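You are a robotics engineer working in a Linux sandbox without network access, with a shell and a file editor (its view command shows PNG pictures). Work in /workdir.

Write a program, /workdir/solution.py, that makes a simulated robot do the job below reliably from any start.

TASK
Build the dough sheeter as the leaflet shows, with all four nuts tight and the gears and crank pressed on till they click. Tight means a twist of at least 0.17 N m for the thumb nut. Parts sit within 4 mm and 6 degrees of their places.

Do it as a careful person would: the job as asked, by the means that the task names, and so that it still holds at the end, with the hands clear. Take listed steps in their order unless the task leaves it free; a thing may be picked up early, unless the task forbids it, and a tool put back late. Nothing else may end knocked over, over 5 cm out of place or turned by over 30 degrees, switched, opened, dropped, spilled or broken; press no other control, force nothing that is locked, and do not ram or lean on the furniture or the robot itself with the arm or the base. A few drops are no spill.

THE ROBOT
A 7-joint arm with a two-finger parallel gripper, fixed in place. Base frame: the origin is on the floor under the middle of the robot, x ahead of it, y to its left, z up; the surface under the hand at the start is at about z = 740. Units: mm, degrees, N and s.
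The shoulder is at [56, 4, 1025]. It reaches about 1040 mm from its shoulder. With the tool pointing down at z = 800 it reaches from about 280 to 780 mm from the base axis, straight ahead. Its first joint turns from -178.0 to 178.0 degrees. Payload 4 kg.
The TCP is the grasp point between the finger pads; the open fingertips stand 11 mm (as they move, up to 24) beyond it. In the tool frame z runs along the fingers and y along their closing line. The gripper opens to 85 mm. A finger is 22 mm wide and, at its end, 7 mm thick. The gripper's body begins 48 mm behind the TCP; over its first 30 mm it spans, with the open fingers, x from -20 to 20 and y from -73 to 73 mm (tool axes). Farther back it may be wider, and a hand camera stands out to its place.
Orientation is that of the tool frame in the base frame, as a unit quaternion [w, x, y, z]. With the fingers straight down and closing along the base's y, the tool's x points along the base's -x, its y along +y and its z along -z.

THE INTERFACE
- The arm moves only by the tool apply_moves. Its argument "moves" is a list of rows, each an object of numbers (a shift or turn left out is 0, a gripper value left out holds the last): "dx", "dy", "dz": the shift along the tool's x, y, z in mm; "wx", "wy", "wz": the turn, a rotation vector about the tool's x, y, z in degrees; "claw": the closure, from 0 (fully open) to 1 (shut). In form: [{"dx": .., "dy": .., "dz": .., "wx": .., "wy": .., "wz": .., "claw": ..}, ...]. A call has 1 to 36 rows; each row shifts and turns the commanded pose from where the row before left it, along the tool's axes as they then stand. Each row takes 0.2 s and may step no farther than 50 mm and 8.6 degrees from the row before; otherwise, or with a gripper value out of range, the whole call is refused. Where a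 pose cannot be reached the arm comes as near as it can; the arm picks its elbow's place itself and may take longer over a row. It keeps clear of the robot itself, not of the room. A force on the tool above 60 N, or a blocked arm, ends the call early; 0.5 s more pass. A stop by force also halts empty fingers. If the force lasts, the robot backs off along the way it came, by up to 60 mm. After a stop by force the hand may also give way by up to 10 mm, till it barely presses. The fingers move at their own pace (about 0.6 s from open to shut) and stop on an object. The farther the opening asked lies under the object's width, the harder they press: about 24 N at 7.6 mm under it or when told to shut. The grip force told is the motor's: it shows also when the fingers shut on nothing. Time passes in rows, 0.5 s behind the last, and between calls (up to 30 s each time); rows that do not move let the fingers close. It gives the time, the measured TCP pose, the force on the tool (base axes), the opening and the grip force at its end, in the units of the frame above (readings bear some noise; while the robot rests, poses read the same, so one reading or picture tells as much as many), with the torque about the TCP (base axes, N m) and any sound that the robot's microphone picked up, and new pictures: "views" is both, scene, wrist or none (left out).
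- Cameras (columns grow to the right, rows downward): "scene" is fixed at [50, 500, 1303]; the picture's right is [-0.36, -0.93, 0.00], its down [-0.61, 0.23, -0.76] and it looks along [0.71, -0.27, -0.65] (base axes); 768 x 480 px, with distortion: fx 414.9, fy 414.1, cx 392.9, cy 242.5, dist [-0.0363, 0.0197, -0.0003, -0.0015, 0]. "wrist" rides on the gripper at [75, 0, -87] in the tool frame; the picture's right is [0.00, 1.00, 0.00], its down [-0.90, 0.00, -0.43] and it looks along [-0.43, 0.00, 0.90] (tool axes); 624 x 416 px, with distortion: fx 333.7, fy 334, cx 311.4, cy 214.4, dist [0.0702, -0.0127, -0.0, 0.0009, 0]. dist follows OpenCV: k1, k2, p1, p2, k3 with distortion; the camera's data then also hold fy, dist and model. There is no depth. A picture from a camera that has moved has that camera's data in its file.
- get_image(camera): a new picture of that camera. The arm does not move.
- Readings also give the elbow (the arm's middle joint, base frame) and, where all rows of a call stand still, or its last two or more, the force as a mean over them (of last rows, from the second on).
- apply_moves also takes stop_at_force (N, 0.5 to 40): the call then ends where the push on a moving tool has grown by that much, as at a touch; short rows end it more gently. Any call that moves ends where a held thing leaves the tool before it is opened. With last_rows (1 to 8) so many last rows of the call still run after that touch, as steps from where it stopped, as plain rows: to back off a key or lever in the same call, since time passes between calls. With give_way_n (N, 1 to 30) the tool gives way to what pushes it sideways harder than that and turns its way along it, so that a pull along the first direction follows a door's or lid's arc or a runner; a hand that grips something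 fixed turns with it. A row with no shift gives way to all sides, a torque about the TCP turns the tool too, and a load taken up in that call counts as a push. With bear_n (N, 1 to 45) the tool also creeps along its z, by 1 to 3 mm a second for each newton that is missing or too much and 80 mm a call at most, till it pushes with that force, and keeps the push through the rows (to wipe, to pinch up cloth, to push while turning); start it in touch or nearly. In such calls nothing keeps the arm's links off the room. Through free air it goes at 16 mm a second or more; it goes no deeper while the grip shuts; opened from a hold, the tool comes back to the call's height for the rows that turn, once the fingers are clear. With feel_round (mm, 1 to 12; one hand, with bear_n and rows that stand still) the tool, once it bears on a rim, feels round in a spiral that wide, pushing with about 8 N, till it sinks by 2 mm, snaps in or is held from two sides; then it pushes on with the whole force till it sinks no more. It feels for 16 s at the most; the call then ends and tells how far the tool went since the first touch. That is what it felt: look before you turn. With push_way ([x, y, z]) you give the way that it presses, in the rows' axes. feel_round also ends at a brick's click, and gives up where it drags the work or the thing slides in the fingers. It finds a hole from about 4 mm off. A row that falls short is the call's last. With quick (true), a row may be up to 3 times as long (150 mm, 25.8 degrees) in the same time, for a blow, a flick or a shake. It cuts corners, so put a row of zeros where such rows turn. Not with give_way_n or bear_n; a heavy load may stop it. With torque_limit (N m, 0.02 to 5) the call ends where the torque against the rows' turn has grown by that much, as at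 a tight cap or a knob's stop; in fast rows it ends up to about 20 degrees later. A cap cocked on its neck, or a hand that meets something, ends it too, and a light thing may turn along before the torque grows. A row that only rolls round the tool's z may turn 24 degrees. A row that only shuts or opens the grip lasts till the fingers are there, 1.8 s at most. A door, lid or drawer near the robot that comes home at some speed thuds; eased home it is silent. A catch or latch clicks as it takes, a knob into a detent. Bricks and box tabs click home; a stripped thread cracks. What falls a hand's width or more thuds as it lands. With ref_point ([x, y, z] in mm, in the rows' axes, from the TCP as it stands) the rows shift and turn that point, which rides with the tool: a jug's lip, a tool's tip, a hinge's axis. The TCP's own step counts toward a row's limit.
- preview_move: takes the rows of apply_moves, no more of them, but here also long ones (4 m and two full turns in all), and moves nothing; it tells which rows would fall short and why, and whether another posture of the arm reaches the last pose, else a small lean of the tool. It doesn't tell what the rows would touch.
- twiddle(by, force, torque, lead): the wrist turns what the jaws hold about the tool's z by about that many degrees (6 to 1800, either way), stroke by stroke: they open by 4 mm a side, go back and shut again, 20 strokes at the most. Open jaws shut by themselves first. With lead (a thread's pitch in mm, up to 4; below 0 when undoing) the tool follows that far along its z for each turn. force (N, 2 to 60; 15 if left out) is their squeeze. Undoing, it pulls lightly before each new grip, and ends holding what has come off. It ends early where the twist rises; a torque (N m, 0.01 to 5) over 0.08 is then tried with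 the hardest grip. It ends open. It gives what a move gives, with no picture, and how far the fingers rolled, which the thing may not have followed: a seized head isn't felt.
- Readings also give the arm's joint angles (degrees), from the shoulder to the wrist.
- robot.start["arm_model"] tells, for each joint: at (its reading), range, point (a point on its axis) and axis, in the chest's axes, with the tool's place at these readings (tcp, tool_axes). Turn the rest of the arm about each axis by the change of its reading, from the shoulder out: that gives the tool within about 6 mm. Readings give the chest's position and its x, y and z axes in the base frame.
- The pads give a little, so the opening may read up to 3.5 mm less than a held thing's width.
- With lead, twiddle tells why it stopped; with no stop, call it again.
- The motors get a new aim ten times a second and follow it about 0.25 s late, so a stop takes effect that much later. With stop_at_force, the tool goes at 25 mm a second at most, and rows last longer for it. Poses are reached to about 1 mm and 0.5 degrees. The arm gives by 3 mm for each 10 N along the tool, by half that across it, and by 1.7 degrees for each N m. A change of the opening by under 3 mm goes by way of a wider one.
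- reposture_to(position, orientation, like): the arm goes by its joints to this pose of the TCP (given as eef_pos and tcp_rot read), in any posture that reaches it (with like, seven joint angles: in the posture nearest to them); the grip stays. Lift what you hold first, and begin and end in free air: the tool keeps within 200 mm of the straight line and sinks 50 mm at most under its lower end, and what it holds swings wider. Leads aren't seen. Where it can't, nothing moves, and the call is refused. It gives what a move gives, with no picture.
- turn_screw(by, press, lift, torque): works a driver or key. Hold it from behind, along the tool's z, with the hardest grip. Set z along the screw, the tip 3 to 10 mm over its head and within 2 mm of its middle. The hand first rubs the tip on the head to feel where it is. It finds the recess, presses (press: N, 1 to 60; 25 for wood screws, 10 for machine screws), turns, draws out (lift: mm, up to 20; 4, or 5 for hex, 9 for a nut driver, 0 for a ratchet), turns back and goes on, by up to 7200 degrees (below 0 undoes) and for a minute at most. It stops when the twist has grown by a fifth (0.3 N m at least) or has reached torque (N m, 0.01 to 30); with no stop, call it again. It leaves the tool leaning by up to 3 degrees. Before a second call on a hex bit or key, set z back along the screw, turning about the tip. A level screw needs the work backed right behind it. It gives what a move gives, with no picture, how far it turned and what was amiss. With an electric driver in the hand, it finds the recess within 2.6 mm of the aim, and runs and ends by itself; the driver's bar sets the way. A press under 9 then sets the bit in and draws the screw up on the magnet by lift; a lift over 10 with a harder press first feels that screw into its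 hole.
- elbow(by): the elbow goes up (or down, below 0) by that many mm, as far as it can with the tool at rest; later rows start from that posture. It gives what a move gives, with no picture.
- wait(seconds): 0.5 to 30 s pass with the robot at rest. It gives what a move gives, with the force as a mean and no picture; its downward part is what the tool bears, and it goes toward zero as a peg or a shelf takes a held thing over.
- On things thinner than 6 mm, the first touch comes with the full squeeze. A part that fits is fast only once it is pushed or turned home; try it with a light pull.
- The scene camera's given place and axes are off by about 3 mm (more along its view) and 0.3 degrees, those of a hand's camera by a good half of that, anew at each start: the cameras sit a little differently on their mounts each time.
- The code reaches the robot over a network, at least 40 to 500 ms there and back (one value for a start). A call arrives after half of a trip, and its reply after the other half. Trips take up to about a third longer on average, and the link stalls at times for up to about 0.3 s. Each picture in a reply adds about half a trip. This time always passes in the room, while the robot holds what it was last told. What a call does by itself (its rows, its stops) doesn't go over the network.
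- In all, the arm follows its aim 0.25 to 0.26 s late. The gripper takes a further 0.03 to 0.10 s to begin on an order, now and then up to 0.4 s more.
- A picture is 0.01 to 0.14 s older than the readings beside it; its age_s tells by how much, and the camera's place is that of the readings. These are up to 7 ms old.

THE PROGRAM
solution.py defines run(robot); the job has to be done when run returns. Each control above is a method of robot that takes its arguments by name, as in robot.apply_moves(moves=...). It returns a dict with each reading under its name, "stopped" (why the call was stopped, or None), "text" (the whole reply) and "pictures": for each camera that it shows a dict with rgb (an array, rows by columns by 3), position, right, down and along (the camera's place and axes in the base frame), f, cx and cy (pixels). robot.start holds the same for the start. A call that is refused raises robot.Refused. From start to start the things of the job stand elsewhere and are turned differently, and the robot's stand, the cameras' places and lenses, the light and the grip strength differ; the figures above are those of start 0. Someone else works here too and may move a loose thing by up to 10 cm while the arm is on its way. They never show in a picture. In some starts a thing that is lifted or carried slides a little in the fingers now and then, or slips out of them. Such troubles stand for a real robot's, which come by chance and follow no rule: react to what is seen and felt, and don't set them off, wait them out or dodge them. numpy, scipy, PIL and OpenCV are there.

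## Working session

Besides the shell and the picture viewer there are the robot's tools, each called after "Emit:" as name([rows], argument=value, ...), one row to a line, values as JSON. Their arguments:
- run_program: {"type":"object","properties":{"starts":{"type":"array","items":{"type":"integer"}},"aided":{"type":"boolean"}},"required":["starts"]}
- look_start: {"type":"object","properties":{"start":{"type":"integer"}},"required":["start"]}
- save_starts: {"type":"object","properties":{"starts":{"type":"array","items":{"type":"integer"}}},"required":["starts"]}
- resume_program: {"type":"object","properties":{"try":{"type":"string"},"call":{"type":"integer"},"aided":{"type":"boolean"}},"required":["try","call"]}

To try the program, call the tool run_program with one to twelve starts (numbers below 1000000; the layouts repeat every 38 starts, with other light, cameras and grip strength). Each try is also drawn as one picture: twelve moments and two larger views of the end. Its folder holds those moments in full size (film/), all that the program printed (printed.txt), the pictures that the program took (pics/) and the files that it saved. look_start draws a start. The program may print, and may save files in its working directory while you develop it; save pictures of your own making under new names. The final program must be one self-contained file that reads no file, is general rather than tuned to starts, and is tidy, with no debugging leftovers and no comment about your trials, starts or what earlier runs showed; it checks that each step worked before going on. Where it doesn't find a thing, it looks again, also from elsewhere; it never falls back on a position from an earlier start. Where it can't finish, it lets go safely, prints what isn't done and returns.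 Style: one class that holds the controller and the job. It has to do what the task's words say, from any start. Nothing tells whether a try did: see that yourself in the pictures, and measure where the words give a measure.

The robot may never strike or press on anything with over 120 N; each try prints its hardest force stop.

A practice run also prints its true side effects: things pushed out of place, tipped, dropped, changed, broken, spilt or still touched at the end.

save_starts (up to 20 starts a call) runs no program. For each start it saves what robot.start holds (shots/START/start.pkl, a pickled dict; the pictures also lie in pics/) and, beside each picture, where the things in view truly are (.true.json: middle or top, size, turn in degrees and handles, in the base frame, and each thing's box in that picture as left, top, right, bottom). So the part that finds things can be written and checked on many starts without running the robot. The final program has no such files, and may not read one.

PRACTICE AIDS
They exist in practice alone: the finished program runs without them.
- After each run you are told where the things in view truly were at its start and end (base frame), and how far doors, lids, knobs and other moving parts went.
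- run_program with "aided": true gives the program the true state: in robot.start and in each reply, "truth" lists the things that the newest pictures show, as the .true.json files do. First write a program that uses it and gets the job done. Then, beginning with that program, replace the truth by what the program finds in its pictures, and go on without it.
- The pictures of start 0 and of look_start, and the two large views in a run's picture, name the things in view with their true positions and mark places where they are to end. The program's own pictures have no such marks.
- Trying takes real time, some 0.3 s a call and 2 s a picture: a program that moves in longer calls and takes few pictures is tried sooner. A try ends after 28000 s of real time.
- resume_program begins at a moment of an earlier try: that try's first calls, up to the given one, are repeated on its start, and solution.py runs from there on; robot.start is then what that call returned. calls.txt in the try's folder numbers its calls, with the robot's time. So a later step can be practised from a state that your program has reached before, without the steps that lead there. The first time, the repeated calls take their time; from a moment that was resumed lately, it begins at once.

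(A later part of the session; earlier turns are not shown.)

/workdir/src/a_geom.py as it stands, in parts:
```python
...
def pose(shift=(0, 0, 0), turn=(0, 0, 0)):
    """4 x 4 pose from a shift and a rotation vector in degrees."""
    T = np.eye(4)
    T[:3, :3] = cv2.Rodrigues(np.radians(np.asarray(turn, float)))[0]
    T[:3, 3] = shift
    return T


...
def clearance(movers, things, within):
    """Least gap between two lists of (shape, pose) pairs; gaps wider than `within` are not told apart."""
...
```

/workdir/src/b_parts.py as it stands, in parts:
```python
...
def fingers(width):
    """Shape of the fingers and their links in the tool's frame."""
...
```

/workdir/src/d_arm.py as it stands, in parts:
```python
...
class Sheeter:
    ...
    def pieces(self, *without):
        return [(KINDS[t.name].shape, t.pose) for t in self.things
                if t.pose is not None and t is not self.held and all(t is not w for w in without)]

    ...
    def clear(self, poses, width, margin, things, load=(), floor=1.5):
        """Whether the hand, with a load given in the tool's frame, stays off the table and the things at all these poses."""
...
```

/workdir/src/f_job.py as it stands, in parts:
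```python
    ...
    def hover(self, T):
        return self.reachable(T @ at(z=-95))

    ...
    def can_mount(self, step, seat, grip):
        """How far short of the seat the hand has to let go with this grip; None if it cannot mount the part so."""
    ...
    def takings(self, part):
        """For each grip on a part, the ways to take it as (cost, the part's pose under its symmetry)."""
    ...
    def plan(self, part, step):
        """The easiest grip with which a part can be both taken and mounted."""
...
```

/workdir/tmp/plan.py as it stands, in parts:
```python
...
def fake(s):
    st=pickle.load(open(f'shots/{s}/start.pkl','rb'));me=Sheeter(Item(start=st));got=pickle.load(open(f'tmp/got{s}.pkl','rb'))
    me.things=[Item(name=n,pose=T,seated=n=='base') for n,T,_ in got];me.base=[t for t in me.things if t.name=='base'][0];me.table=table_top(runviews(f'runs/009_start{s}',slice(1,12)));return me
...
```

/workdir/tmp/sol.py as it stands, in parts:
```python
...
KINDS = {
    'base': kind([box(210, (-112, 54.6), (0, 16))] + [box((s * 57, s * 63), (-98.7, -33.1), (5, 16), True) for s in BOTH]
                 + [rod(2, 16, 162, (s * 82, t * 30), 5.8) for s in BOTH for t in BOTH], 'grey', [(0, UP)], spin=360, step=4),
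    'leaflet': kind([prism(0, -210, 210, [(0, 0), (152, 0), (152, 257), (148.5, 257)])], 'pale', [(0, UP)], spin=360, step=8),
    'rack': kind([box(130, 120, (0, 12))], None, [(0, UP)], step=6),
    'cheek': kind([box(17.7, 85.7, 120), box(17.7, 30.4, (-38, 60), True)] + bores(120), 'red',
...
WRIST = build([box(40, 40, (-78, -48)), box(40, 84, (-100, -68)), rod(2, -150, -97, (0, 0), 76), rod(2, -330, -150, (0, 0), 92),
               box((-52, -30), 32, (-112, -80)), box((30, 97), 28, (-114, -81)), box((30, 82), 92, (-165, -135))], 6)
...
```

```bash
cd /workdir && cat src/d_arm.py src/e_look.py
```

```text
DOWN = pose(turn=180 * X)
UPPER_ARM, FOREARM, HAND = 420.7, 314.3, 309.5


class Sheeter:
    """Controller of the arm, and the job that it does."""

    def __init__(self, robot):
        self.robot, self.reply = robot, robot.start
        self.aim = self.tool()
        axes = np.array(robot.start['arm_model']['point'])
        self.shoulder = np.array(robot.start['chest position']) + (*axes[0, :2], axes[1, 2])
        picture = robot.start['pictures']['wrist']
        self.wood = wood_colour(picture['rgb'])
        self.camera = inv(self.aim) @ make_view(picture, self.aim, 85, self.wood).given
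        self.correction = np.eye(4)
        self.table = self.base = self.held = self.grasp = None
        self.things, self.steps = [], leaflet_steps()

    # Readings

    def tool(self):
        T = pose(self.reply['eef_pos'])
        T[:3, :3] = Rotation.from_quat(np.roll(self.reply['tcp_rot'], -1)).as_matrix()
        return T

    def width(self):
        return self.reply['gripper_width']

    def view(self):
        """A new picture of the hand's camera."""
        picture = self.robot.get_image(camera='wrist')['pictures']['wrist']
        view = make_view(picture, self.tool(), self.width(), self.wood)
        view.pose = view.given @ self.correction
        return view

    # The arm's reach

    def polar(self, T):
        """A pose as the wrist's azimuth, radius and height, the tool's lean, and its twist from camera outermost."""
        x, y, z = T[:3, 3] - HAND * T[:3, 2] - self.shoulder
        azimuth = np.degrees(np.arctan2(y, x))
        local = at(yaw=-azimuth) @ T @ DOWN
        axis = cross(Z, local[:3, 2])
        lean = axis * np.degrees(np.arccos(min(local[2, 2], 1))) / max(np.linalg.norm(axis), 1e-9)
        return np.array([azimuth, np.hypot(x, y), z, *lean[:2], yaw_of(pose(turn=-lean) @ local)])

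    def unpolar(self, values):
        azimuth, radius, z, lean_x, lean_y, twist = values
        return at(*self.shoulder, azimuth) @ pose((radius, 0, z), (lean_x, lean_y, 0)) @ at(yaw=twist) @ DOWN @ at(z=HAND)

    def posture(self, T):
        """Joint angles for a pose with the elbow on top."""
        azimuth, radius, z = self.polar(T)[:3]
        span = np.hypot(radius, z)
        bend = np.arccos(np.clip((span ** 2 - UPPER_ARM ** 2 - FOREARM ** 2) / (2 * UPPER_ARM * FOREARM), -1, 1))
        rise = np.arctan2(radius, z) - np.arctan2(FOREARM * np.sin(bend), UPPER_ARM + FOREARM * np.cos(bend))
        R = inv(at(yaw=azimuth) @ pose(turn=np.degrees(rise + bend) * Y)) @ T @ at(yaw=180)
        return np.degrees([np.radians(azimuth), rise, 0, bend, -np.arctan2(R[1, 2], R[0, 2]), np.arccos(R[2, 2].clip(-1, 1)),
                           -np.arctan2(R[2, 1], -R[2, 0])])

    def strain(self, T):
        """How hard a pose is for the arm; infinite where it is out of reach."""
        q = self.posture(T)
        near = np.linalg.norm(T[:2, 3] - self.shoulder[:2]) < 195
        if near or not 19 < q[3] < 141 or not 7 < q[5] < 113 or abs(q[4]) > 110:
            return np.inf
        return max(0, 35 - q[3]) / 10 + max(0, q[3] - 132) / 4 + max(0, 22 - q[5]) / 4 + abs(q[6]) / 200 + max(0, abs(q[6]) - 150) / 4

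    def reachable(self, T):
        """The pose, drawn in or pushed out as far as the arm needs."""
        values = self.polar(T)
        values[1] = np.clip(values[1], max(200, np.sqrt(max(275 ** 2 - values[2] ** 2, 0))), np.sqrt(max(720 ** 2 - values[2] ** 2, 1)))
        return self.unpolar(values)

    # Room to move

    def pieces(self, *without):
        return [(KINDS[t.name].shape, t.pose) for t in self.things
                if t.pose is not None and t is not self.held and all(t is not w for w in without)]

    def load(self):
        return [(KINDS[self.held.name].shape, self.grasp.grip)] if self.held else []

    def clear(self, poses, width, margin, things, load=(), floor=1.5):
        """Whether the hand, with a load given in the tool's frame, stays off the table and the things at all these poses."""
        hand = [(fingers(round(width)), np.eye(4)), (WRIST, np.eye(4)), *load]
        for T in poses:
            movers = [(shape, T @ U) for shape, U in hand]
            if min((shape.skin @ U[2, :3]).min() + U[2, 3] for shape, U in movers) < TABLE + floor or clearance(movers, things, margin) < margin:
                return False
        return True

    # Moving

    def send(self, poses, width=None, **options):
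        """Moves through poses a row apart; tells why it was stopped, if it was."""
        rows = []
        for T in poses:
            shift = inv(self.aim) @ T
            rows.append(dict(zip(('dx', 'dy', 'dz', 'wx', 'wy', 'wz'), map(float, (*shift[:3, 3], *turn_of(shift))))))
            self.aim = T
        if width is not None:
            rows[0]['claw'] = float(np.interp(width, (0, 17.2, 25.5, 34.2, 42, 60, 85), (1, 0.8, 0.7, 0.6, 0.5, 0.3, 0)))
        for start in range(0, len(rows), 36):
            self.reply = self.robot.apply_moves(moves=rows[start:start + 36], **options)
            if self.reply['stopped']:
                break
        distance, angle = apart(self.aim, self.tool())
        LOG.move(self, len(rows), width, options) #DEV
        if self.reply['stopped'] or distance > 2.5 or angle > 0.8:
            self.aim = self.tool()
        if self.held and self.width() < self.grasp.width - min(6, 0.6 * self.grasp.width):
            self.lose()
        return self.reply['stopped']

    @staticmethod
    def spaced(path, pace):
        """Poses a row apart along a path, which maps 0..1 to poses, with a soft start and end."""
        shares = np.linspace(0, 1, 17)
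        poses = [path(s) for s in shares]
        length = np.r_[0, np.cumsum([max(d / pace, a / min(8, pace), 1e-6) for d, a in map(apart, poses, poses[1:])])]
        for count in range(1, 999):
            edge = np.minimum(np.arange(count), np.arange(count)[::-1])
            speed = np.minimum(1, (5 + 13 * edge) / pace)
            if speed.sum() >= length[-1]:
                return [path(s) for s in np.interp(np.cumsum(speed) / speed.sum() * length[-1], length, shares)]

    def glide(self, goal, pace=40, **options):
        start = self.aim
        return self.send(self.spaced(lambda s: between(start, goal, s), pace), **options)

    def settle(self, goal, within=0.35):
        """Takes out what the arm's play and give leave of the way to a pose."""
        for _ in range(4):
            distance, angle = apart(goal, self.tool())
            if distance < within and angle < 0.25:
                return
            self.aim = self.tool()
            self.glide(goal, 10)

    def set_width(self, width):
        self.send([self.aim], width)

    def route(self, goal, width):
        """Paths that lead up, round the arm's axis and down to the goal, as low as the things on the table allow."""
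        here, things, load = self.aim, self.pieces(), self.load()
        for rise, dip in product((0, 30, 60, 100, 140, 190, 250, 320), (0, 120)):
            height = max(here[2, 3], goal[2, 3]) + rise
            up, over = (self.reachable(at(z=height - T[2, 3]) @ T) for T in (here, goal))
            a, b = self.polar(up), self.polar(over)
            a[5] += 360 * round((self.reply['joint angles'][6] - a[5]) / 360)
            b[5] += 360 * round((self.posture(over)[6] - b[5]) / 360)
            if abs(b[5]) > 172 and a[5] * b[5] < 0:
                b[5] -= 360 * np.sign(b[5])
            paths = [lambda s: between(here, up, s),
                     lambda s: self.reachable(self.unpolar(a + s * (b - a) - (0, dip * np.sin(np.pi * s), 0, 0, 0, 0))),
                     lambda s: between(over, goal, s)]
            legs = [self.spaced(path, 42) if apart(path(0), path(1)) > (0.01, 0) or path is paths[1] else [] for path in paths]
            if (self.clear(legs[1], width, 14, things, load, 110 if apart(up, over)[0] > 80 else 15)
                    and self.clear(legs[0][1:] + legs[2], width, 2, things, load)):
                return legs[0] + legs[1] + legs[2]
        return None

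    def travel(self, goal, width=None):
        """Goes to a pose in free air and comes to rest there."""
        for attempt in range(3):
            poses = self.route(goal, max(self.width(), width or 0))
            if poses is None:
                raise RuntimeError('no free way')
            if self.send(poses + [goal], width) and attempt:
                break
            distance, angle = apart(goal, self.tool())
            if distance < 8 and angle < 2:
                return
            self.unwind()
        raise RuntimeError('the arm does not get there')

    def unwind(self):
        """Brings the elbow back on top, high over the table."""
        self.glide(self.reachable(at(z=max(0, 1080 - self.aim[2, 3])) @ self.aim))
        values = self.polar(self.aim)
        values[1:] = 450, 380, 0, 0, np.clip(values[5], -90, 90)
        self.reposture(self.unpolar(values))

    def reposture(self, goal):
        turn = np.roll(Rotation.from_matrix(goal[:3, :3]).as_quat(), 1)
        self.reply = self.robot.reposture_to(position=goal[:3, 3].tolist(), orientation=turn.tolist(), like=self.posture(goal).tolist())
        self.aim = self.tool()
        LOG('reposture', self.reply['joint angles']) #DEV

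    # Finding things

    def viewpoint(self, point, distance, twist, lean=0):
        """Pose of the tool from which the camera sees a point in the middle of its picture."""
        offset = point[:2] - self.shoulder[:2]
        T = at(yaw=np.degrees(np.arctan2(offset[1], offset[0]))) @ pose(turn=-lean * Y) @ at(yaw=twist) @ DOWN
        return self.reachable(pose(point - put(T @ self.camera, distance * Z)) @ T)

    def views_of(self, point, distance, twists):
        """Pictures of a point from those of several sides that the hand can get to."""
        views, radius = [], np.linalg.norm(point[:2] - self.shoulder[:2])
        for twist in sorted(twists, reverse=self.polar(self.aim)[5] > 0):
            for extra in (0, 60, 120):
                T = self.viewpoint(point, distance + extra, twist, np.clip((radius - 540) / 9, 0, 40))
                if self.strain(T) < np.inf and self.clear([T], 85, 15, self.pieces(), floor=60):
                    self.travel(T, 85)
                    views.append(self.view())
                    break
        return views

    def sweep(self, radius, height, lean, azimuths):
        """Pictures from an arc round the arm, high over everything."""
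        views = []
        for azimuth in azimuths:
            eye = at(*self.shoulder[:2], height, azimuth) @ pose((radius, 0, 0), -lean * Y) @ DOWN
            T = self.reachable(eye @ inv(self.camera))
            if self.table is None and not views:
                self.reposture(T)
            self.travel(T, 85)
            views.append(self.view())
        return views

    def missing(self):
        """Names of the parts that are neither on the table, as far as known, nor in the hand or the sheeter."""
        names = [s.name for s in self.steps]
        for thing in self.things:
            if thing.name in names:
                names.remove(thing.name)
        return names

    def add(self, views, names, table, tumbled=False):
        found = discover(views, table, names, self.pieces(), tumbled)
        self.things += [Item(name=name, pose=T, seated=False) for name, T, _ in found]
        LOG('found', *(f'{n}:{T[:3, 3].round()}:{m:.2f}' for n, T, m in found)) #DEV
        return found

    def add_missing(self, views, table, tumbled=False):
        """Looks for the missing parts in the pictures; the large ones first, as they hide the small ones."""
        for low, high in ((70, 999), (0, 50), (50, 70)):
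            names = [n for n in self.missing() if (low <= KINDS[n].shape.radius < high) and n != 'crank' or n == 'crank' and low == 50]
            self.add(views, names, table, tumbled)

    def survey(self):
        """Finds the table, the leaflet, the base and all parts, and the camera's true place on the hand."""
        views = self.sweep(550, 1170, 0, range(-64, 100, 14))
        self.table = table_top(views)
        leaflet = leaflet_pose(views, self.table)
        if leaflet is not None:
            leaflet = fit(views, [(KINDS['leaflet'].shape, leaflet)], [], leaflet, LYING, (8, 6, 4, 3))[0] @ leaflet
            self.things.append(Item(name='leaflet', pose=leaflet, seated=False))
            x, y, _ = np.moveaxis(put(inv(leaflet), FLOOR), -1, 0)
            self.table[(abs(x) < 220) & (y > -4)] = 0
        if not self.add(views, ['base'], self.table):
            views += self.sweep(480, 1130, 15, range(85, -60, -14))
            if not self.add(views, ['base'], self.table):
                raise RuntimeError('the base is not in sight')
        self.base = self.things[-1]
        self.base.seated = True
        views += self.views_of(put(self.base.pose, (0, -15, 70)), 330, (-120, 0, 120))
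        self.correction = calibrate(views, [(KINDS['base'].shape, self.base.pose)])
        self.find_base(views)
        self.add(views, [n for n in self.missing() if 'roller' in n], self.table)
        rollers = [t.pose[:3, 3] for t in self.things if 'roller' in t.name]
        if rollers:
            views += self.views_of(np.mean(rollers, axis=0), 300, (0,))
            self.things = [t for t in self.things if 'roller' not in t.name]
        self.add_missing(views, self.table)
        if self.missing():
            views += self.sweep(560, 1100, 22, range(85, -60, -18))
            self.add_missing(views, self.table)
        rollers = [t.pose for t in self.things if 'roller' in t.name]
        if len(rollers) == 2:
            self.things.append(Item(name='rack', pose=at(*(rollers[0] + rollers[1])[:2, 3] / 2, TABLE, yaw_of(rollers[0])), seated=False))
        self.correction = calibrate(views, [(KINDS[t.name].shape, t.pose) for t in self.things if t.name not in ('leaflet', 'rack')])
        self.find_base(views)
        LOG('correction', self.correction[:3, 3], turn_of(self.correction), 'missing', self.missing()) #DEV

    def surroundings(self, *without):
        """All that can hide the given things, the part in the hand included."""
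        return self.pieces(*without) + [(shape, self.tool() @ T) for shape, T in self.load()]

    def find_base(self, views):
        """Follows the base, and what is built on it, to where the pictures show it."""
        built = [t for t in self.things if t.seated]
        for reaches in ((5, 3, 2, 2, 2), (14, 10, 7, 5, 3, 2, 2)):
            motion, found, seen = fit(views, [(KINDS[t.name].shape, t.pose) for t in built], self.surroundings(*built),
                                      self.base.pose, LYING, reaches)
            LOG('base', (motion @ self.base.pose - self.base.pose)[:2, 3], f'{yaw_of(motion):.2f} found {found:.2f} of {seen:.0f}') #DEV
            if found > 0.4:
                for thing in built:
                    thing.pose = motion @ thing.pose
                return True
        return False

    def find_again(self, part, views):
        """Whether the pictures show a loose part where it is believed to be; its pose is refined if so."""
        kind, others = KINDS[part.name], self.surroundings(part)
        motion, found, seen = fit(views, [(kind.shape, part.pose)], others, pose(part.pose[:3, 3]), LYING)
        merit = found * likeness(views, kind, motion @ part.pose, others)
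        LOG('again', part.name, (motion @ part.pose - part.pose)[:2, 3], f'{yaw_of(motion):.2f} found {found:.2f} {merit:.2f} of {seen:.0f}') #DEV
        if merit > 0.4:
            part.pose = motion @ part.pose
        return merit > 0.4

    def forget(self, part):
        self.things = [t for t in self.things if t is not part]
        self.last_seen = part.pose[:3, 3]

    def lose(self):
        """Takes note that the part has left the hand."""
        self.held.pose = self.tool() @ self.grasp.grip
        self.forget(self.held)
        name, self.held = self.held.name, None
        raise RuntimeError(f'the {name} slipped out')

    def search(self):
        """Looks for the missing parts round the place where one was last seen, then all over the table."""
        point = np.r_[self.last_seen[:2], TABLE]
        views = self.views_of(point, 340, (-70, 70))
        self.add_missing(views, self.table * (np.linalg.norm(FLOOR - point, axis=2) < 200), True)
        if self.missing():
            views += self.sweep(550, 1170, 0, range(-64, 100, 14))
            self.add_missing(views, self.table, True)
```

```bash
cd /workdir && cat src/f_job.py src/z_dev.py make.py dev.py tmp/plan.py tmp/f1.py
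```

```text
    # Choosing a grip

    def hover(self, T):
        return self.reachable(T @ at(z=-95))

    def can_take(self, part, T, grip, place=None):
        """The opening with which the hand can come down to a grip on a part, at its place or another; None if it cannot."""
        own, others = [(KINDS[part.name].shape, part.pose if place is None else place)], self.pieces(part)
        if not self.clear([T], grip.width, 2, others) or not self.clear([self.hover(T)], 85, 8, others + own):
            return None
        for room in (16, 9):
            if self.clear([T, T @ at(z=-20), T @ at(z=-45)], grip.width + room, 3, others) and self.clear([T], grip.width + room, 1, own):
                return min(grip.width + room, 85)
        return None

    def can_mount(self, step, seat, grip):
        """How far short of the seat the hand has to let go with this grip; None if it cannot mount the part so."""
        built, way = [(KINDS[t.name].shape, t.pose) for t in self.things if t.seated or t.name in ('leaflet', 'rack')], self.way(step)
        for short in range(0, step.short + 1, 2):
            poses = [pose(-way * back) @ seat @ grip.pose for back in (short, short + 12, step.travel + 15)]
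            if self.clear(poses[:2], grip.width + 7, 1.5, built) and self.clear(poses[2:], grip.width, 3, built, [(KINDS[step.name].shape, inv(grip.pose))]):
                return short
        return None

    def way(self, step):
        return self.base.pose[:3, :3] @ step.way

    def effort(self, T, lean):
        """Cost of holding the tool in a pose; infinite if it leans farther than allowed."""
        angle = np.degrees(np.arccos(np.clip(-T[2, 2], -1, 1)))
        return np.inf if angle > lean + 0.5 else angle / 10 + self.strain(T)

    def takings(self, part):
        """For each grip on a part, the ways to take it as (cost, the part's pose under its symmetry)."""
        kind = KINDS[part.name]
        alike = np.array([part.pose @ S for S in kind.same])
        for grip in kind.grips:
            steep = alike[(alike @ grip.pose)[:, 2, 2] < -0.6]
            ways = sorted(((self.effort(T @ grip.pose, 50), T) for T in steep), key=lambda w: w[0])
            if ways and ways[0][0] < np.inf:
                yield grip, [w for w in ways if w[0] < np.inf]

    def plan(self, part, step):
        """The easiest grip with which a part can be both taken and mounted."""
        seats, options = np.array([self.base.pose @ step.seat @ S for S in step.spins]), []
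        for grip, ways in self.takings(part):
            for i in np.flatnonzero((seats @ grip.pose)[:, 2, 2] < -0.6):
                T = seats[i] @ grip.pose
                cost = 1.5 * self.effort(T, step.lean) + self.strain(pose(-self.way(step) * (step.travel + 20)) @ T)
                options += [(grip.cost + cost + c, grip, U, i) for c, U in ways if cost < np.inf]
        shorts, openings = {}, {}
        for cost, grip, U, i in sorted(options, key=lambda o: o[0]):
            if (id(grip), i) not in shorts:
                shorts[id(grip), i] = self.can_mount(step, seats[i], grip)
            if shorts[id(grip), i] is not None:
                if (id(grip), id(U)) not in openings:
                    openings[id(grip), id(U)] = self.can_take(part, U @ grip.pose, grip)
                if openings[id(grip), id(U)]:
                    return Item(pose=grip.pose, width=grip.width, opening=openings[id(grip), id(U)], same=inv(part.pose) @ U,
                                spin=step.spins[i], short=shorts[id(grip), i], cost=cost)
        return None

    def free_spots(self, part):
        """Open places on the table within easy reach, the best first."""
        free = vacant(self.table, self.pieces(part))
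        room = 4 * cv2.distanceTransform(free, cv2.DIST_L2, 5) - KINDS[part.name].shape.radius
        radius = np.linalg.norm(FLOOR[..., :2] - self.shoulder[:2], axis=2)
        merit = np.minimum(room, 70) - np.maximum(abs(radius - 480), 100) / 2 - np.linalg.norm(FLOOR - part.pose[:3, 3], axis=2) / 25
        merit[room < 12] = -np.inf
        for _ in range(3):
            if merit.max() > -np.inf:
                spot = FLOOR.reshape(-1, 3)[merit.argmax()]
                merit[np.linalg.norm(FLOOR - spot, axis=2) < 80] = -np.inf
                yield spot

    def plan_shift(self, part):
        """A grip and a place to set a part down so that it stands upright within easy reach, or comes nearer to that."""
        kind, spots = KINDS[part.name], list(self.free_spots(part))
        for rest in kind.rests:
            options = [(grip.cost + cost - 6 * (rest @ grip.pose)[2, 2], grip, U) for grip, ways in self.takings(part)
                       if (rest @ grip.pose)[2, 2] < -0.6 for cost, U in ways]
            for _, grip, U in sorted(options, key=lambda o: o[0]):
                opening = self.can_take(part, U @ grip.pose, grip)
                place = opening and self.plan_place(part, grip, rest, spots)
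                if place is not None:
                    return Item(pose=grip.pose, width=grip.width, opening=opening, same=inv(part.pose) @ U, place=place)
        return None

    def plan_place(self, part, grip, rest, spots):
        for spot in spots:
            places = [at(*spot, yaw) @ rest for yaw in range(0, 360, 20)]
            for place in sorted(places, key=lambda T: self.strain(T @ grip.pose))[:6]:
                if self.strain(place @ grip.pose) < np.inf and self.can_take(part, place @ grip.pose, grip, place):
                    return place
        return None

    # Taking and setting down

    def take(self, part, choose):
        """Looks at a part from close above, grips it as `choose` plans, and lifts it."""
        for _ in range(3):
            grasp = choose()
            if grasp is None:
                raise RuntimeError(f'no grip on the {part.name}')
            before = part.pose
            self.travel(self.hover(part.pose @ grasp.same @ grasp.pose), 85)
            view = self.view()
            seen = self.find_again(part, [view])
            LOG.picture('take', view, [(KINDS[part.name].shape, part.pose)], self.pieces(part)) #DEV
            if not seen:
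                self.forget(part)
                raise RuntimeError(f'the {part.name} is not where it was')
            if apart(before, part.pose)[0] < 3 and self.can_take(part, part.pose @ grasp.same @ grasp.pose, grasp):
                break
        part.pose = part.pose @ grasp.same
        goal, shape = part.pose @ grasp.pose, KINDS[part.name].shape
        LOG('grasp', part.name, self.polar(goal), 'opening', grasp.opening, grasp.pose[:3, 3]) #DEV
        above = np.clip(fingertip(grasp.width) - put(inv(grasp.pose), shape.skin)[:, 2].min() + 8, 20, 45)
        self.glide(goal @ at(z=-above), 25, width=grasp.opening)
        self.settle(goal @ at(z=-above), 1.2)
        if self.glide(goal, 5, stop_at_force=10):
            self.glide(self.hover(goal), 25)
            raise RuntimeError(f'something is in the way at the {part.name}')
        self.set_width(0)
        if not -4.5 < self.width() - grasp.width < 2.5 or self.width() < 1:
            self.set_width(grasp.opening)
            self.glide(self.hover(goal), 25)
            raise RuntimeError(f'the fingers missed the {part.name}')
        grasp.grip = inv(self.tool()) @ part.pose
        grasp.grip[1, 3] = inv(grasp.pose)[1, 3]
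        self.held, self.grasp = part, grasp
        self.glide(self.reachable(at(z=45) @ self.aim), 20)

    def let_go(self, room=12):
        part, self.held = self.held, None
        part.pose = self.tool() @ self.grasp.grip
        self.set_width(min(self.grasp.width + room, 85))

    def set_down(self, place):
        goal = place @ inv(self.grasp.grip)
        self.travel(self.reachable(at(z=40) @ goal))
        self.glide(at(z=8) @ goal, 20)
        self.glide(at(z=-3) @ goal, 1.5, stop_at_force=3)
        part = self.held
        self.let_go()
        part.pose = place
        self.glide(self.hover(self.aim), 20)

    # Mounting

    def find_in_hand(self, view):
        """Measures how the part sits between the fingers."""
        shape, tool = KINDS[self.held.name].shape, self.tool()
        T = tool @ self.grasp.grip
        motion, found, seen = fit([view], [(shape, T)], self.pieces(), tool @ at(z=10), (3, 0.5, 1.5, 1, 3, 1), (8, 6, 4, 3, 2, 2))
        shift = inv(tool) @ motion @ tool
        LOG('in hand', put(shift, 10 * Z) - 10 * Z, turn_of(shift), f'found {found:.2f} of {seen:.0f}') #DEV
        LOG.picture('hand', view, [(shape, motion @ T)] + [(KINDS[t.name].shape, t.pose) for t in self.things if t.seated], []) #DEV
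        self.grasp.grip = inv(tool) @ motion @ T

    def host_of(self, step):
        seat = put(self.base.pose, step.seat[:3, 3])
        return sorted((t for t in self.things if t.seated and t.name == step.host), key=lambda t: np.linalg.norm(t.pose[:3, 3] - seat))[0]

    def locate_seat(self, step, view):
        """The part's seat in the room, as the part that receives it really sits."""
        if not self.find_base([view]):
            raise RuntimeError('the base is not where it was')
        host = self.host_of(step)
        motion, found, seen = fit([view], [(KINDS[host.name].shape, host.pose)], self.surroundings(host), host.pose,
                                  (0.7, 0.7, 0.02, 0.1, 0.1, 0.5), (3, 2, 2))
        LOG('host', host.name, (inv(host.pose) @ motion @ host.pose)[:3, 3], turn_of(motion), f'found {found:.2f} of {seen:.0f}') #DEV
        return motion @ self.base.pose @ step.seat @ self.grasp.spin

    def remaining(self, seat, way):
        """How far the part in the hand still is from its seat."""
        return ((seat - self.tool() @ self.grasp.grip)[:3, 3]) @ way

    def mount(self, step):
        part, way = self.held, self.way(step)
        seat = self.base.pose @ step.seat @ self.grasp.spin

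        def tool_at(back):
            return pose(-way * back) @ seat @ inv(self.grasp.grip)

        self.travel(tool_at(step.travel + 16))
        view = self.view()
        self.find_in_hand(view)
        seat = self.locate_seat(step, view)
        self.glide(tool_at(step.travel + 3), 10)
        self.settle(tool_at(step.travel + 3))
        stopped = self.glide(tool_at(step.travel - 7), 1.5, stop_at_force=4)
        LOG('entered', stopped, self.remaining(seat, way) - step.travel, self.reply['text'][-0:0]) #DEV
        if stopped:
            self.send([self.aim] * 3, bear_n=8, feel_round=3, push_way=(self.aim[:3, :3].T @ way).tolist())
            LOG('felt', self.remaining(seat, way) - step.travel, self.reply['text']) #DEV
        rest = self.remaining(seat, way) - self.grasp.short
        if rest > 8:
            self.glide(pose(way * (rest - 5)) @ self.aim, 5, stop_at_force=10)
        self.glide(pose(way * (self.remaining(seat, way) - self.grasp.short + (0 if self.grasp.short else 3))) @ self.aim, 1.5, stop_at_force=5)
        LOG('seated', self.remaining(seat, way), (inv(seat) @ self.tool() @ self.grasp.grip)[:3, 3]) #DEV
        if step.name == 'thumb nut':
            for _ in range(4):
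                self.reply = self.robot.twiddle(by=1800, force=15, torque=0.25, lead=1)
                LOG('twiddle', self.remaining(seat, way), self.reply['text']) #DEV
                self.aim = self.tool()
                if self.remaining(seat, way) < 2: break
        self.let_go(7)
        part.pose, part.seated, step.part = seat, True, part
        self.glide(self.hover(self.aim), 20)
        self.set_width(85)
        view = self.view()
        self.find_base([view])
        motion, found, seen = fit([view], [(KINDS[part.name].shape, part.pose)], self.pieces(part), part.pose, (2, 2, 2, 2, 2, 2))
        shift = inv(part.pose) @ motion @ part.pose
        LOG('check', part.name, shift[:3, 3], turn_of(shift), f'found {found:.2f} of {seen:.0f}') #DEV
        LOG.picture('check', view, [(KINDS[part.name].shape, motion @ part.pose)], self.pieces(part)) #DEV

    def build(self, step):
        for _ in range(8):
            try:
                loose = [t for t in self.things if t.name == step.name and not t.seated]
                if not loose:
                    self.search()
                    continue
                part = min(loose, key=lambda t: np.linalg.norm(t.pose[:3, 3] - put(self.base.pose, step.seat[:3, 3])))
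                if self.plan(part, step):
                    self.take(part, lambda: self.plan(part, step))
                    self.mount(step)
                    return
                self.take(part, lambda: self.plan_shift(part))
                self.set_down(self.grasp.place)
            except RuntimeError as trouble:
                LOG('TROUBLE', trouble) #DEV
                if self.held: raise
        raise RuntimeError(f'the {step.name} could not be mounted')

    def run(self):
        if not LOG.resume(self): #DEV
            self.survey()
        for i, step in enumerate(self.steps):
            LOG.save(self, i) #DEV
            if not step.part:
                self.build(step)


def run(robot):
    Sheeter(robot).run()


import pickle, time, traceback, base64, zlib
from PIL import Image
np.set_printoptions(suppress=True, precision=2, linewidth=200)
class Log:
    def __init__(s): s.f=None;s.calls=0;s.n=0;s.t0=time.time();s.me=None;s.said=[];s.i=-1
    def __call__(s,*a):
        if s.f is None: s.f=open('log.txt','w')
        print(f"[{s.calls} {s.me.reply['time'] if s.me else 0:.0f}s {time.time()-s.t0:.0f}r]",*[x.replace('\n',' | ') if isinstance(x,str) else x for x in a],file=s.f,flush=True)
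        if a[0]=='TROUBLE': s.said.append(f'{s.i}:{a[1]}')
    def move(s,me,n,width,o):
        r=me.reply;e=me.tool();known=('time','eef_pos','tcp_rot','force','mean force','moment','gripper_width','finger_force','joint angles','elbow','joints allow','chest')
        extra=' | '.join(l for l in r['text'].split('\n') if not l.startswith(known))
        s('   mv',n,'' if width is None else f'w{width:.0f}',o or '',e[:3,3],'e',(e-me.aim)[:3,3].round(1),f'{apart(e,me.aim)[1]:.1f}','F',r['force'],'M',r['moment'],'w',r['gripper_width'],'q',[round(r['joint angles'][i]) for i in(2,3,4,5,6)],extra)
    def picture(s,tag,v,pieces,others):
        im=cv2.resize(np.uint8(v.rgb),None,fx=1.5,fy=1.5,interpolation=cv2.INTER_CUBIC)
        P,_=edges_of(v,list(pieces),list(others))
        for p in (project(v,put(inv(v.pose),P))+.5)*1.5-.5: cv2.circle(im,(int(p[0]*16),int(p[1]*16)),12,(0,255,0),-1,cv2.LINE_AA,4)
        Image.fromarray(im).save(f'v{s.calls:03d}_{s.i:02d}_{tag}.jpg',quality=88)
    def save(s,me,i):
        s.i=i
        if me.steps[i].part: return
        s('STEP',i,me.steps[i].name)
        pickle.dump((s.calls,{k:v for k,v in vars(me).items() if k not in('robot','reply','steps')},[t.part for t in me.steps]),open(f'state{i:02d}.pkl','wb'))
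        if i>=STOP: raise SystemExit
    def resume(s,me):
        if not STATE: return False
        s.calls,d,parts=pickle.loads(zlib.decompress(base64.b64decode(STATE)));vars(me).update(d)
        for t,p in zip(me.steps,parts): t.part=p
        return True
LOG=Log()
class Counted:
    def __init__(s,r): s.r=r;s.start=r.start;s.Refused=r.Refused
    def __getattr__(s,k):
        f=getattr(s.r,k)
        def g(**kw):
            o=f(**kw);LOG.calls+=1
            return o
        return g
def run(robot):
    if STATE and 'wrist' not in (robot.start.get('pictures') or {}) or STATE and 'arm_model' not in robot.start:
        me=Sheeter.__new__(Sheeter);me.robot=Counted(robot);me.reply=robot.start;me.steps=leaflet_steps()
    else: me=Sheeter(Counted(robot))
    LOG.me=me
    try:
        if 'experiment' in globals(): LOG.resume(me);experiment(me)
        else: me.run()
    except SystemExit: pass
    except Exception: LOG(traceback.format_exc());print(traceback.format_exc()[-500:])
    print('step',LOG.i,'real',round(time.time()-LOG.t0),'; '.join(LOG.said)[-600:])
"""make.py [final] [stop=N] [resume=runs/X:step] [exp=file]"""
import sys,glob,pickle,base64,zlib,re
a=dict(x.split('=') if '=' in x else (x,1) for x in sys.argv[1:])
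fs=[f for f in sorted(glob.glob('/workdir/src/*.py')) if 'z_dev' not in f];s=''.join(open(f).read() for f in fs)
if 'final' in a:
    s=re.sub(r'( +)if not LOG.resume\(self\): #DEV\n +',r'\1',s)
    s=''.join(l for l in s.splitlines(True) if '#DEV' not in l)
else:
    st=''
    if 'resume' in a:
        d,i=a['resume'].split(':');raw=open(f'{d}/state{int(i):02d}.pkl','rb').read();st=base64.b64encode(zlib.compress(raw)).decode();print('call',pickle.loads(raw)[0])
    s+=f"\nSTOP={a.get('stop',99)}\nSTATE={st!r}\n"+open('/workdir/src/z_dev.py').read()
    if 'exp' in a: s+=open(a['exp']).read()
compile(s,'solution.py','exec');open(a.get('out','/workdir/solution.py'),'w').write(s)
import numpy as np, cv2, json, pickle, glob, time, sys, os
from PIL import Image
np.set_printoptions(suppress=True,precision=2,linewidth=170)
for _f in sorted(glob.glob('/workdir/src/[0abc]_*.py')): exec(compile(open(_f).read(),_f,'exec'))
def loadpic(f):
    c=json.load(open(f[:-3]+'json'));c['rgb']=np.array(Image.open(f).convert('RGB'));return c
def sheet(ims,cols,path='/workdir/tmp/a.png'):
    ims=list(ims)
    while len(ims)%cols: ims.append(np.zeros_like(ims[0]))
    Image.fromarray(np.vstack([np.hstack(ims[i:i+cols]) for i in range(0,len(ims),cols)])).save(path)
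def runviews(d,sel=slice(None),width=85):
    fs=sorted(glob.glob(f'{d}/pics/*wrist.png'));c0=loadpic(fs[0]);wood=wood_colour(c0['rgb']);v0=make_view(c0,np.eye(4),85,wood)
    st=pickle.load(open(f"/workdir/shots/{int(d.split('start')[-1])}/start.pkl",'rb'));T0=np.eye(4);T0[:3,:3]=Rotation.from_quat(np.roll(st['tcp_rot'],-1)).as_matrix();T0[:3,3]=st['eef_pos']
    M=inv(v0.given)@T0;out=[]
    for f in fs[sel]:
        c=loadpic(f);g=make_view(c,np.eye(4),85,wood).given;out.append(make_view(c,g@M,width,wood))
    return out
def draw(v,pieces,others=(),scale=1,col=(0,255,0),im=None):
    if im is None: im=cv2.resize(np.uint8(v.rgb),None,fx=scale,fy=scale,interpolation=cv2.INTER_CUBIC)
    if pieces:
        P,_=edges_of(v,list(pieces),list(others))
        for p in (project(v,put(inv(v.pose),P))+.5)*scale-.5: cv2.circle(im,(int(p[0]*16),int(p[1]*16)),10,col,-1,cv2.LINE_AA,4)
    return im
def yaw_of(T): return np.degrees(np.arctan2(T[1,0],T[0,0]))
def closeup(v,pieces,others=(),size=360,half=None,col=(0,255,0),centre=None):
    sh,T=pieces[0];q=put(inv(v.pose)@T,sh.middle) if centre is None else put(inv(v.pose),centre);m=project(v,q);s=size/(2*(half or sh.radius*1.25)*v.K[0,0]/q[2])
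    M=np.array([[s,0,size/2-s*m[0]],[0,s,size/2-s*m[1]]]);im=cv2.warpAffine(np.uint8(v.rgb),M,(size,size),flags=cv2.INTER_CUBIC)
    P,_=edges_of(v,list(pieces),list(others))
    for p in project(v,put(inv(v.pose),P))*s+M[:,2]: cv2.circle(im,(int(p[0]*16),int(p[1]*16)),14,col,-1,cv2.LINE_AA,4)
    return im
import subprocess;subprocess.run('python3 make.py out=tmp/sol.py',shell=True)
exec(open('/workdir/dev.py').read());exec(compile(open('tmp/sol.py').read(),'tmp/sol.py','exec'))
def fake(s):
    st=pickle.load(open(f'shots/{s}/start.pkl','rb'));me=Sheeter(Item(start=st));got=pickle.load(open(f'tmp/got{s}.pkl','rb'))
    me.things=[Item(name=n,pose=T,seated=n=='base') for n,T,_ in got];me.base=[t for t in me.things if t.name=='base'][0];me.table=table_top(runviews(f'runs/009_start{s}',slice(1,12)));return me
if __name__=='__main__':
  for s in map(int,sys.argv[1:]):
    me=fake(s);print('START',s,me.base.pose[:2,3],yaw_of(me.base.pose))
    for st in me.steps:
        loose=[t for t in me.things if t.name==st.name and not t.seated]
        if not loose: continue
        p=min(loose,key=lambda t:np.linalg.norm(t.pose[:3,3]-put(me.base.pose,st.seat[:3,3])));t0=time.time();g=me.plan(p,st);note=''
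        if g is None:
            g=me.plan_shift(p)
            if g is None: note='NO SHIFT'
            else: note=f'shift from {me.polar(p.pose@g.same@g.pose).round()} to {g.place[:2,3]}';p.pose=g.place;g=me.plan(p,st)
        seat=me.base.pose@st.seat
        if g: seat=seat@g.spin;print(f'{st.name:15s}',f'c{g.cost:.1f} o{g.opening:.0f} s{g.short}',g.pose[:3,3].round(),me.polar(p.pose@g.same@g.pose)[[1,3,4,5]].round(),me.polar(seat@g.pose)[[1,3,4,5]].round(),f'{time.time()-t0:.1f}s',note)
        else: print(st.name,'NO PLAN',note,f'{time.time()-t0:.1f}s')
        p.pose=seat;p.seated=True
exec(open('/workdir/dev.py').read())
GROUPS=(['base'],['cheek']*2,['feed bridge','white roller','steel roller'],['bronze bearing','gap block','top bearing','cap bar']*2+['thumb nut']*4+['white gear','black gear'],['crank'])
NM={'sheeter base':'base','slotted cheek':'cheek','low bronze bearing':'bronze bearing'}
for s in map(int,sys.argv[1:]):
    A=runviews(f'runs/009_start{s}',slice(1,None));V=A[:11];t=time.time()
    table=table_top(V);L=leaflet_pose(V,table);m,q,n=fit(V,[(KINDS['leaflet'].shape,L)],[],L,LYING,(8,6,4,3,2));L=m@L;print('START',s,'leaflet',L[:3,3],round(yaw_of(L)),round(q,2),round(time.time()-t,1))
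    p=put(inv(L),FLOOR);table[(abs(p[...,0])<220)&(p[...,1]>-4)]=0
    known=[(KINDS['leaflet'].shape,L)];got=[];REJECTED.clear()
    for g in GROUPS:
        f=discover(V,table,g,known);got+=f;known+=[(KINDS[n].shape,T) for n,T,_ in f]
        if g==['base']: M=calibrate(A,known[1:])
        print(' t',round(time.time()-t,1),end='')
    M=calibrate(A,known[1:]);print(' mount',M[:3,3],turn_of(M),round(time.time()-t,1))
    print(' ',len(got),' '.join(f'{n[:7]}:{m:.2f}' for n,T,m in got if m<.6),'MISSING',[n for g in GROUPS for n in set(g) if g.count(n)>sum(k==n for k,_,_ in got)])
    print('  rejected',' '.join(f'{n[:7]}:{m:.2f}{"c"*c}' for n,T,m,c in sorted(REJECTED,key=lambda r:-r[2])[:12] if not c))
    for th in json.load(open(f'shots/{s}/pics/000_scene.true.json'))['things']:
        n=NM.get(th['name'],th['name']);d=[np.linalg.norm(put(T,KINDS[n].shape.middle)[:2]-th['centre'][:2]) for k,T,_ in got if k==n]
        if not d or min(d)>5: print('  OFF',n,th['centre'],np.array(d))
    pickle.dump(got+[('leaflet',L,1)],open(f'tmp/got{s}.pkl','wb'))
    sheet([draw(v,known) for v in V[1:10]],3)
```

View /workdir/start0/pics/000_scene.png

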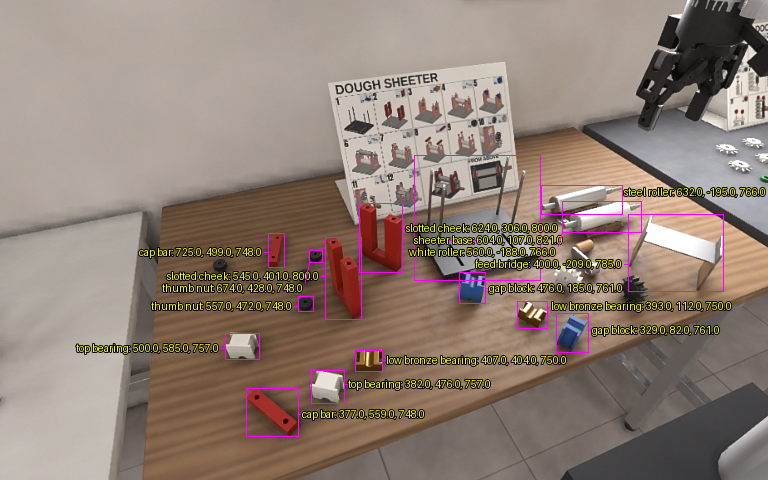

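View /workdir/tmp/leaf8.png

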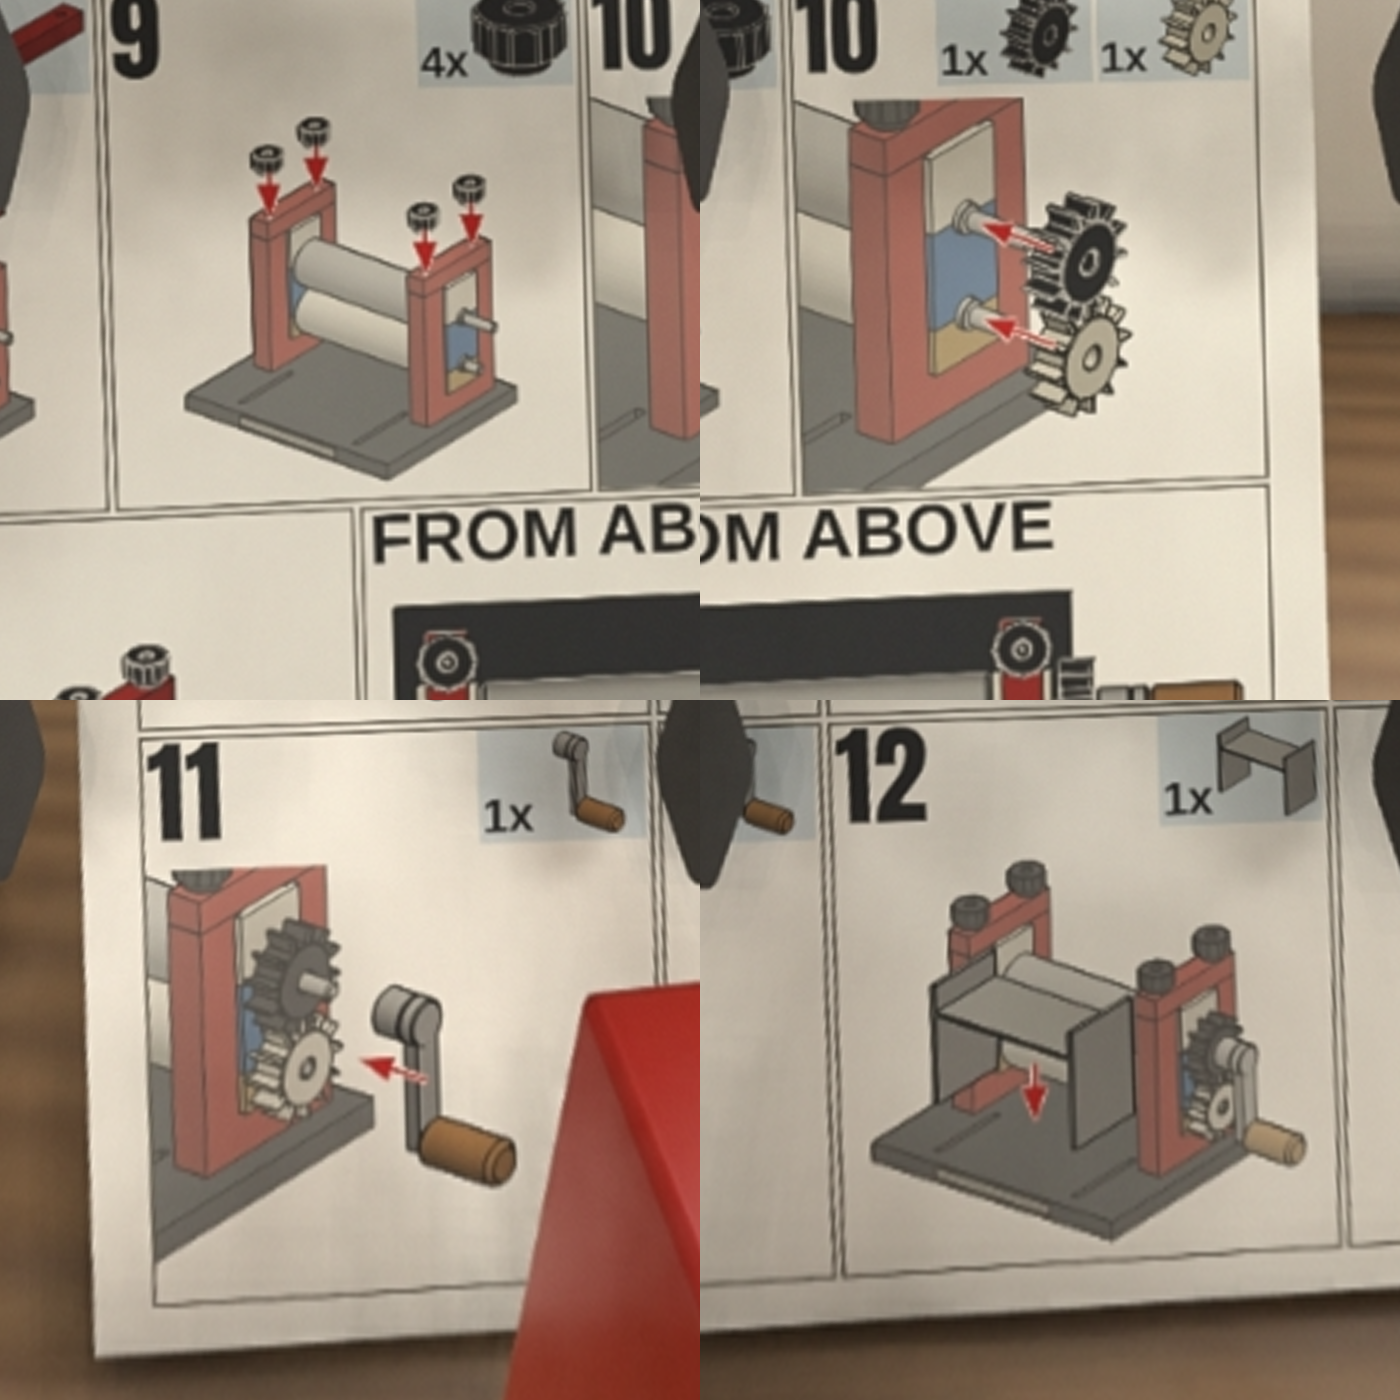

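```bash
cd /workdir && cat > tmp/t.py <<'E'
exec(open('/workdir/tmp/plan.py').read().split("if __name__")[0])
me=fake(13)
st=me.steps[0];p=[t for t in me.things if t.name=='cheek'][0]
print(p.pose)
for grip,ways in me.takings(p):
    c,U=ways[0];T=U@grip.pose
    if T[2,2]>-.97: continue
    own=[(KINDS[p.name].shape,p.pose)];oth=me.pieces(p)
    print(grip.pose[:3,3],round(c,1),me.clear([T],grip.width,2,oth),me.clear([me.hover(T)],85,8,oth+own),[clearance([(fingers(round(grip.width+r)),T),(WRIST,T)],own,5) for r in (16,9)],me.can_mount(st,me.base.pose@st.seat,grip))
E
python3 tmp/t.py
```

```text
[[ -0.89  -0.46  -0.   408.91]
 [  0.46  -0.89  -0.   388.49]
 [ -0.    -0.     1.   800.  ]
 [  0.     0.     0.     1.  ]]
[-1.78 29.   60.11] 1.3 True True [np.float64(0.17120333649280006), np.float64(0.05124792378634346)] 0
[-3. 29. 67.] 1.3 True True [np.float64(0.10709391498795107), np.float64(0.027398301048185303)] 0
[-1.78 29.   60.11] 1.4 True True [np.float64(0.17120333649282848), np.float64(0.05124792378634346)] 0
[-3. 29. 67.] 1.4 True True [np.float64(0.10709391498792264), np.float64(0.027398301048213725)] 0
[-0.   29.   60.26] 0.4 True True [np.float64(0.3166666666666291), np.float64(0.31666666666665755)] 0
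[-0.   29.   67.26] 0.4 True True [np.float64(0.3166666666666007), np.float64(0.3166666666666007)] 0
[-0.   29.   60.26] 0.4 True True [np.float64(0.3166666666666007), np.float64(0.31666666666665755)] 0
[-0.   29.   67.26] 0.4 True True [np.float64(0.3166666666666291), np.float64(0.3166666666666291)] 0
[ 1.78 29.   60.11] 1.4 True True [np.float64(0.17120333649282848), np.float64(0.05124792378631504)] 0
[ 3. 29. 67.] 1.4 True True [np.float64(0.10709391498792264), np.float64(0.027398301048213725)] 0
[ 1.78 29.   60.11] 1.3 True True [np.float64(0.17120333649274322), np.float64(0.05124792378640031)] 0
[ 3. 29. 67.] 1.3 True True [np.float64(0.10709391498797949), np.float64(0.027398301048185303)] 0
[-2.65 29.   20.03] 1.3 False True [np.float64(-13.331864017187467), np.float64(-11.011082675253235)] None
[-3.34 29.   23.97] 1.3 False True [np.float64(-11.646101124839191), np.float64(-9.169361522678923)] None
[-2.65 29.   20.03] 1.5 True True [np.float64(-13.33186401718751), np.float64(-11.011082675253284)] None
[-3.34 29.   23.97] 1.5 True True [np.float64(-11.646101124839234), np.float64(-9.169361522678972)] None
[-0.   29.   20.26] 0.4 False True [np.float64(-13.14428845276391), np.float64(-10.806153567919697)] None
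[-0.   29.   24.26] 0.4 True True [np.float64(-11.458525560415634), np.float64(-8.964432415345389)] None
[-0.   29.   20.26] 0.4 True True [np.float64(-13.144288452764052), np.float64(-10.806153567919846)] None
[-0.   29.   24.26] 0.4 True True [np.float64(-11.458525560415726), np.float64(-8.964432415345485)] None
[ 2.65 29.   20.03] 1.5 True True [np.float64(-13.33186401718747), np.float64(-11.011082675253238)] None
[ 3.34 29.   23.97] 1.5 True True [np.float64(-11.646101124839241), np.float64(-9.16936152267898)] None
[ 2.65 29.   20.03] 1.3 True True [np.float64(-13.33186401718751), np.float64(-11.011082675253284)] None
[ 3.34 29.   23.97] 1.3 True True [np.float64(-11.646101124839234), np.float64(-9.169361522678972)] None
[ -1.78 -29.    60.11] 1.3 True True [np.float64(0.17120333649274322), np.float64(0.05124792378640031)] 0
[ -3. -29.  67.] 1.3 True True [np.float64(0.10709391498797949), np.float64(0.02739830104812846)] 0
[ -1.78 -29.    60.11] 1.4 True True [np.float64(0.17120333649282848), np.float64(0.05124792378631504)] 0
[ -3. -29.  67.] 1.4 True True [np.float64(0.10709391498792264), np.float64(0.027398301048213725)] 0
[ -0.   -29.    60.26] 0.4 True True [np.float64(0.3166666666666007), np.float64(0.31666666666665755)] 0
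[ -0.   -29.    67.26] 0.4 True True [np.float64(0.3166666666666291), np.float64(0.3166666666666291)] 0
[ -0.   -29.    60.26] 0.4 True True [np.float64(0.3166666666666291), np.float64(0.3166666666666291)] 0
[ -0.   -29.    67.26] 0.4 True True [np.float64(0.3166666666666007), np.float64(0.3166666666666007)] 0
[  1.78 -29.    60.11] 1.4 True True [np.float64(0.17120333649280006), np.float64(0.05124792378634346)] 0
[  3. -29.  67.] 1.4 True True [np.float64(0.10709391498792264), np.float64(0.027398301048213725)] 0
[  1.78 -29.    60.11] 1.3 True True [np.float64(0.17120333649280006), np.float64(0.05124792378634346)] 0
[  3. -29.  67.] 1.3 True True [np.float64(0.10709391498795107), np.float64(0.027398301048185303)] 0
[ -2.65 -29.    20.03] 1.3 True True [np.float64(-13.331864017187609), np.float64(-11.011082675253384)] None
[ -3.34 -29.    23.97] 1.3 True True [np.float64(-11.646101124839234), np.float64(-9.169361522678972)] None
[ -2.65 -29.    20.03] 1.5 True True [np.float64(-13.33186401718747), np.float64(-11.011082675253238)] None
[ -3.34 -29.    23.97] 1.5 True True [np.float64(-11.646101124839294), np.float64(-9.169361522679026)] None
[ -0.   -29.    20.26] 0.4 True True [np.float64(-13.144288452764098), np.float64(-10.8061535679199)] None
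[ -0.   -29.    24.26] 0.4 True True [np.float64(-11.458525560415776), np.float64(-8.964432415345538)] None
[ -0.   -29.    20.26] 0.4 False True [np.float64(-13.14428845276386), np.float64(-10.806153567919644)] None
[ -0.   -29.    24.26] 0.4 True True [np.float64(-11.458525560415584), np.float64(-8.964432415345335)] None
[  2.65 -29.    20.03] 1.5 True True [np.float64(-13.331864017187513), np.float64(-11.011082675253288)] None
[  3.34 -29.    23.97] 1.5 True True [np.float64(-11.646101124839284), np.float64(-9.16936152267903)] None
[  2.65 -29.    20.03] 1.3 False True [np.float64(-13.331864017187566), np.float64(-11.011082675253334)] None
[  3.34 -29.    23.97] 1.3 False True [np.float64(-11.646101124839195), np.float64(-9.169361522678923)] None
```

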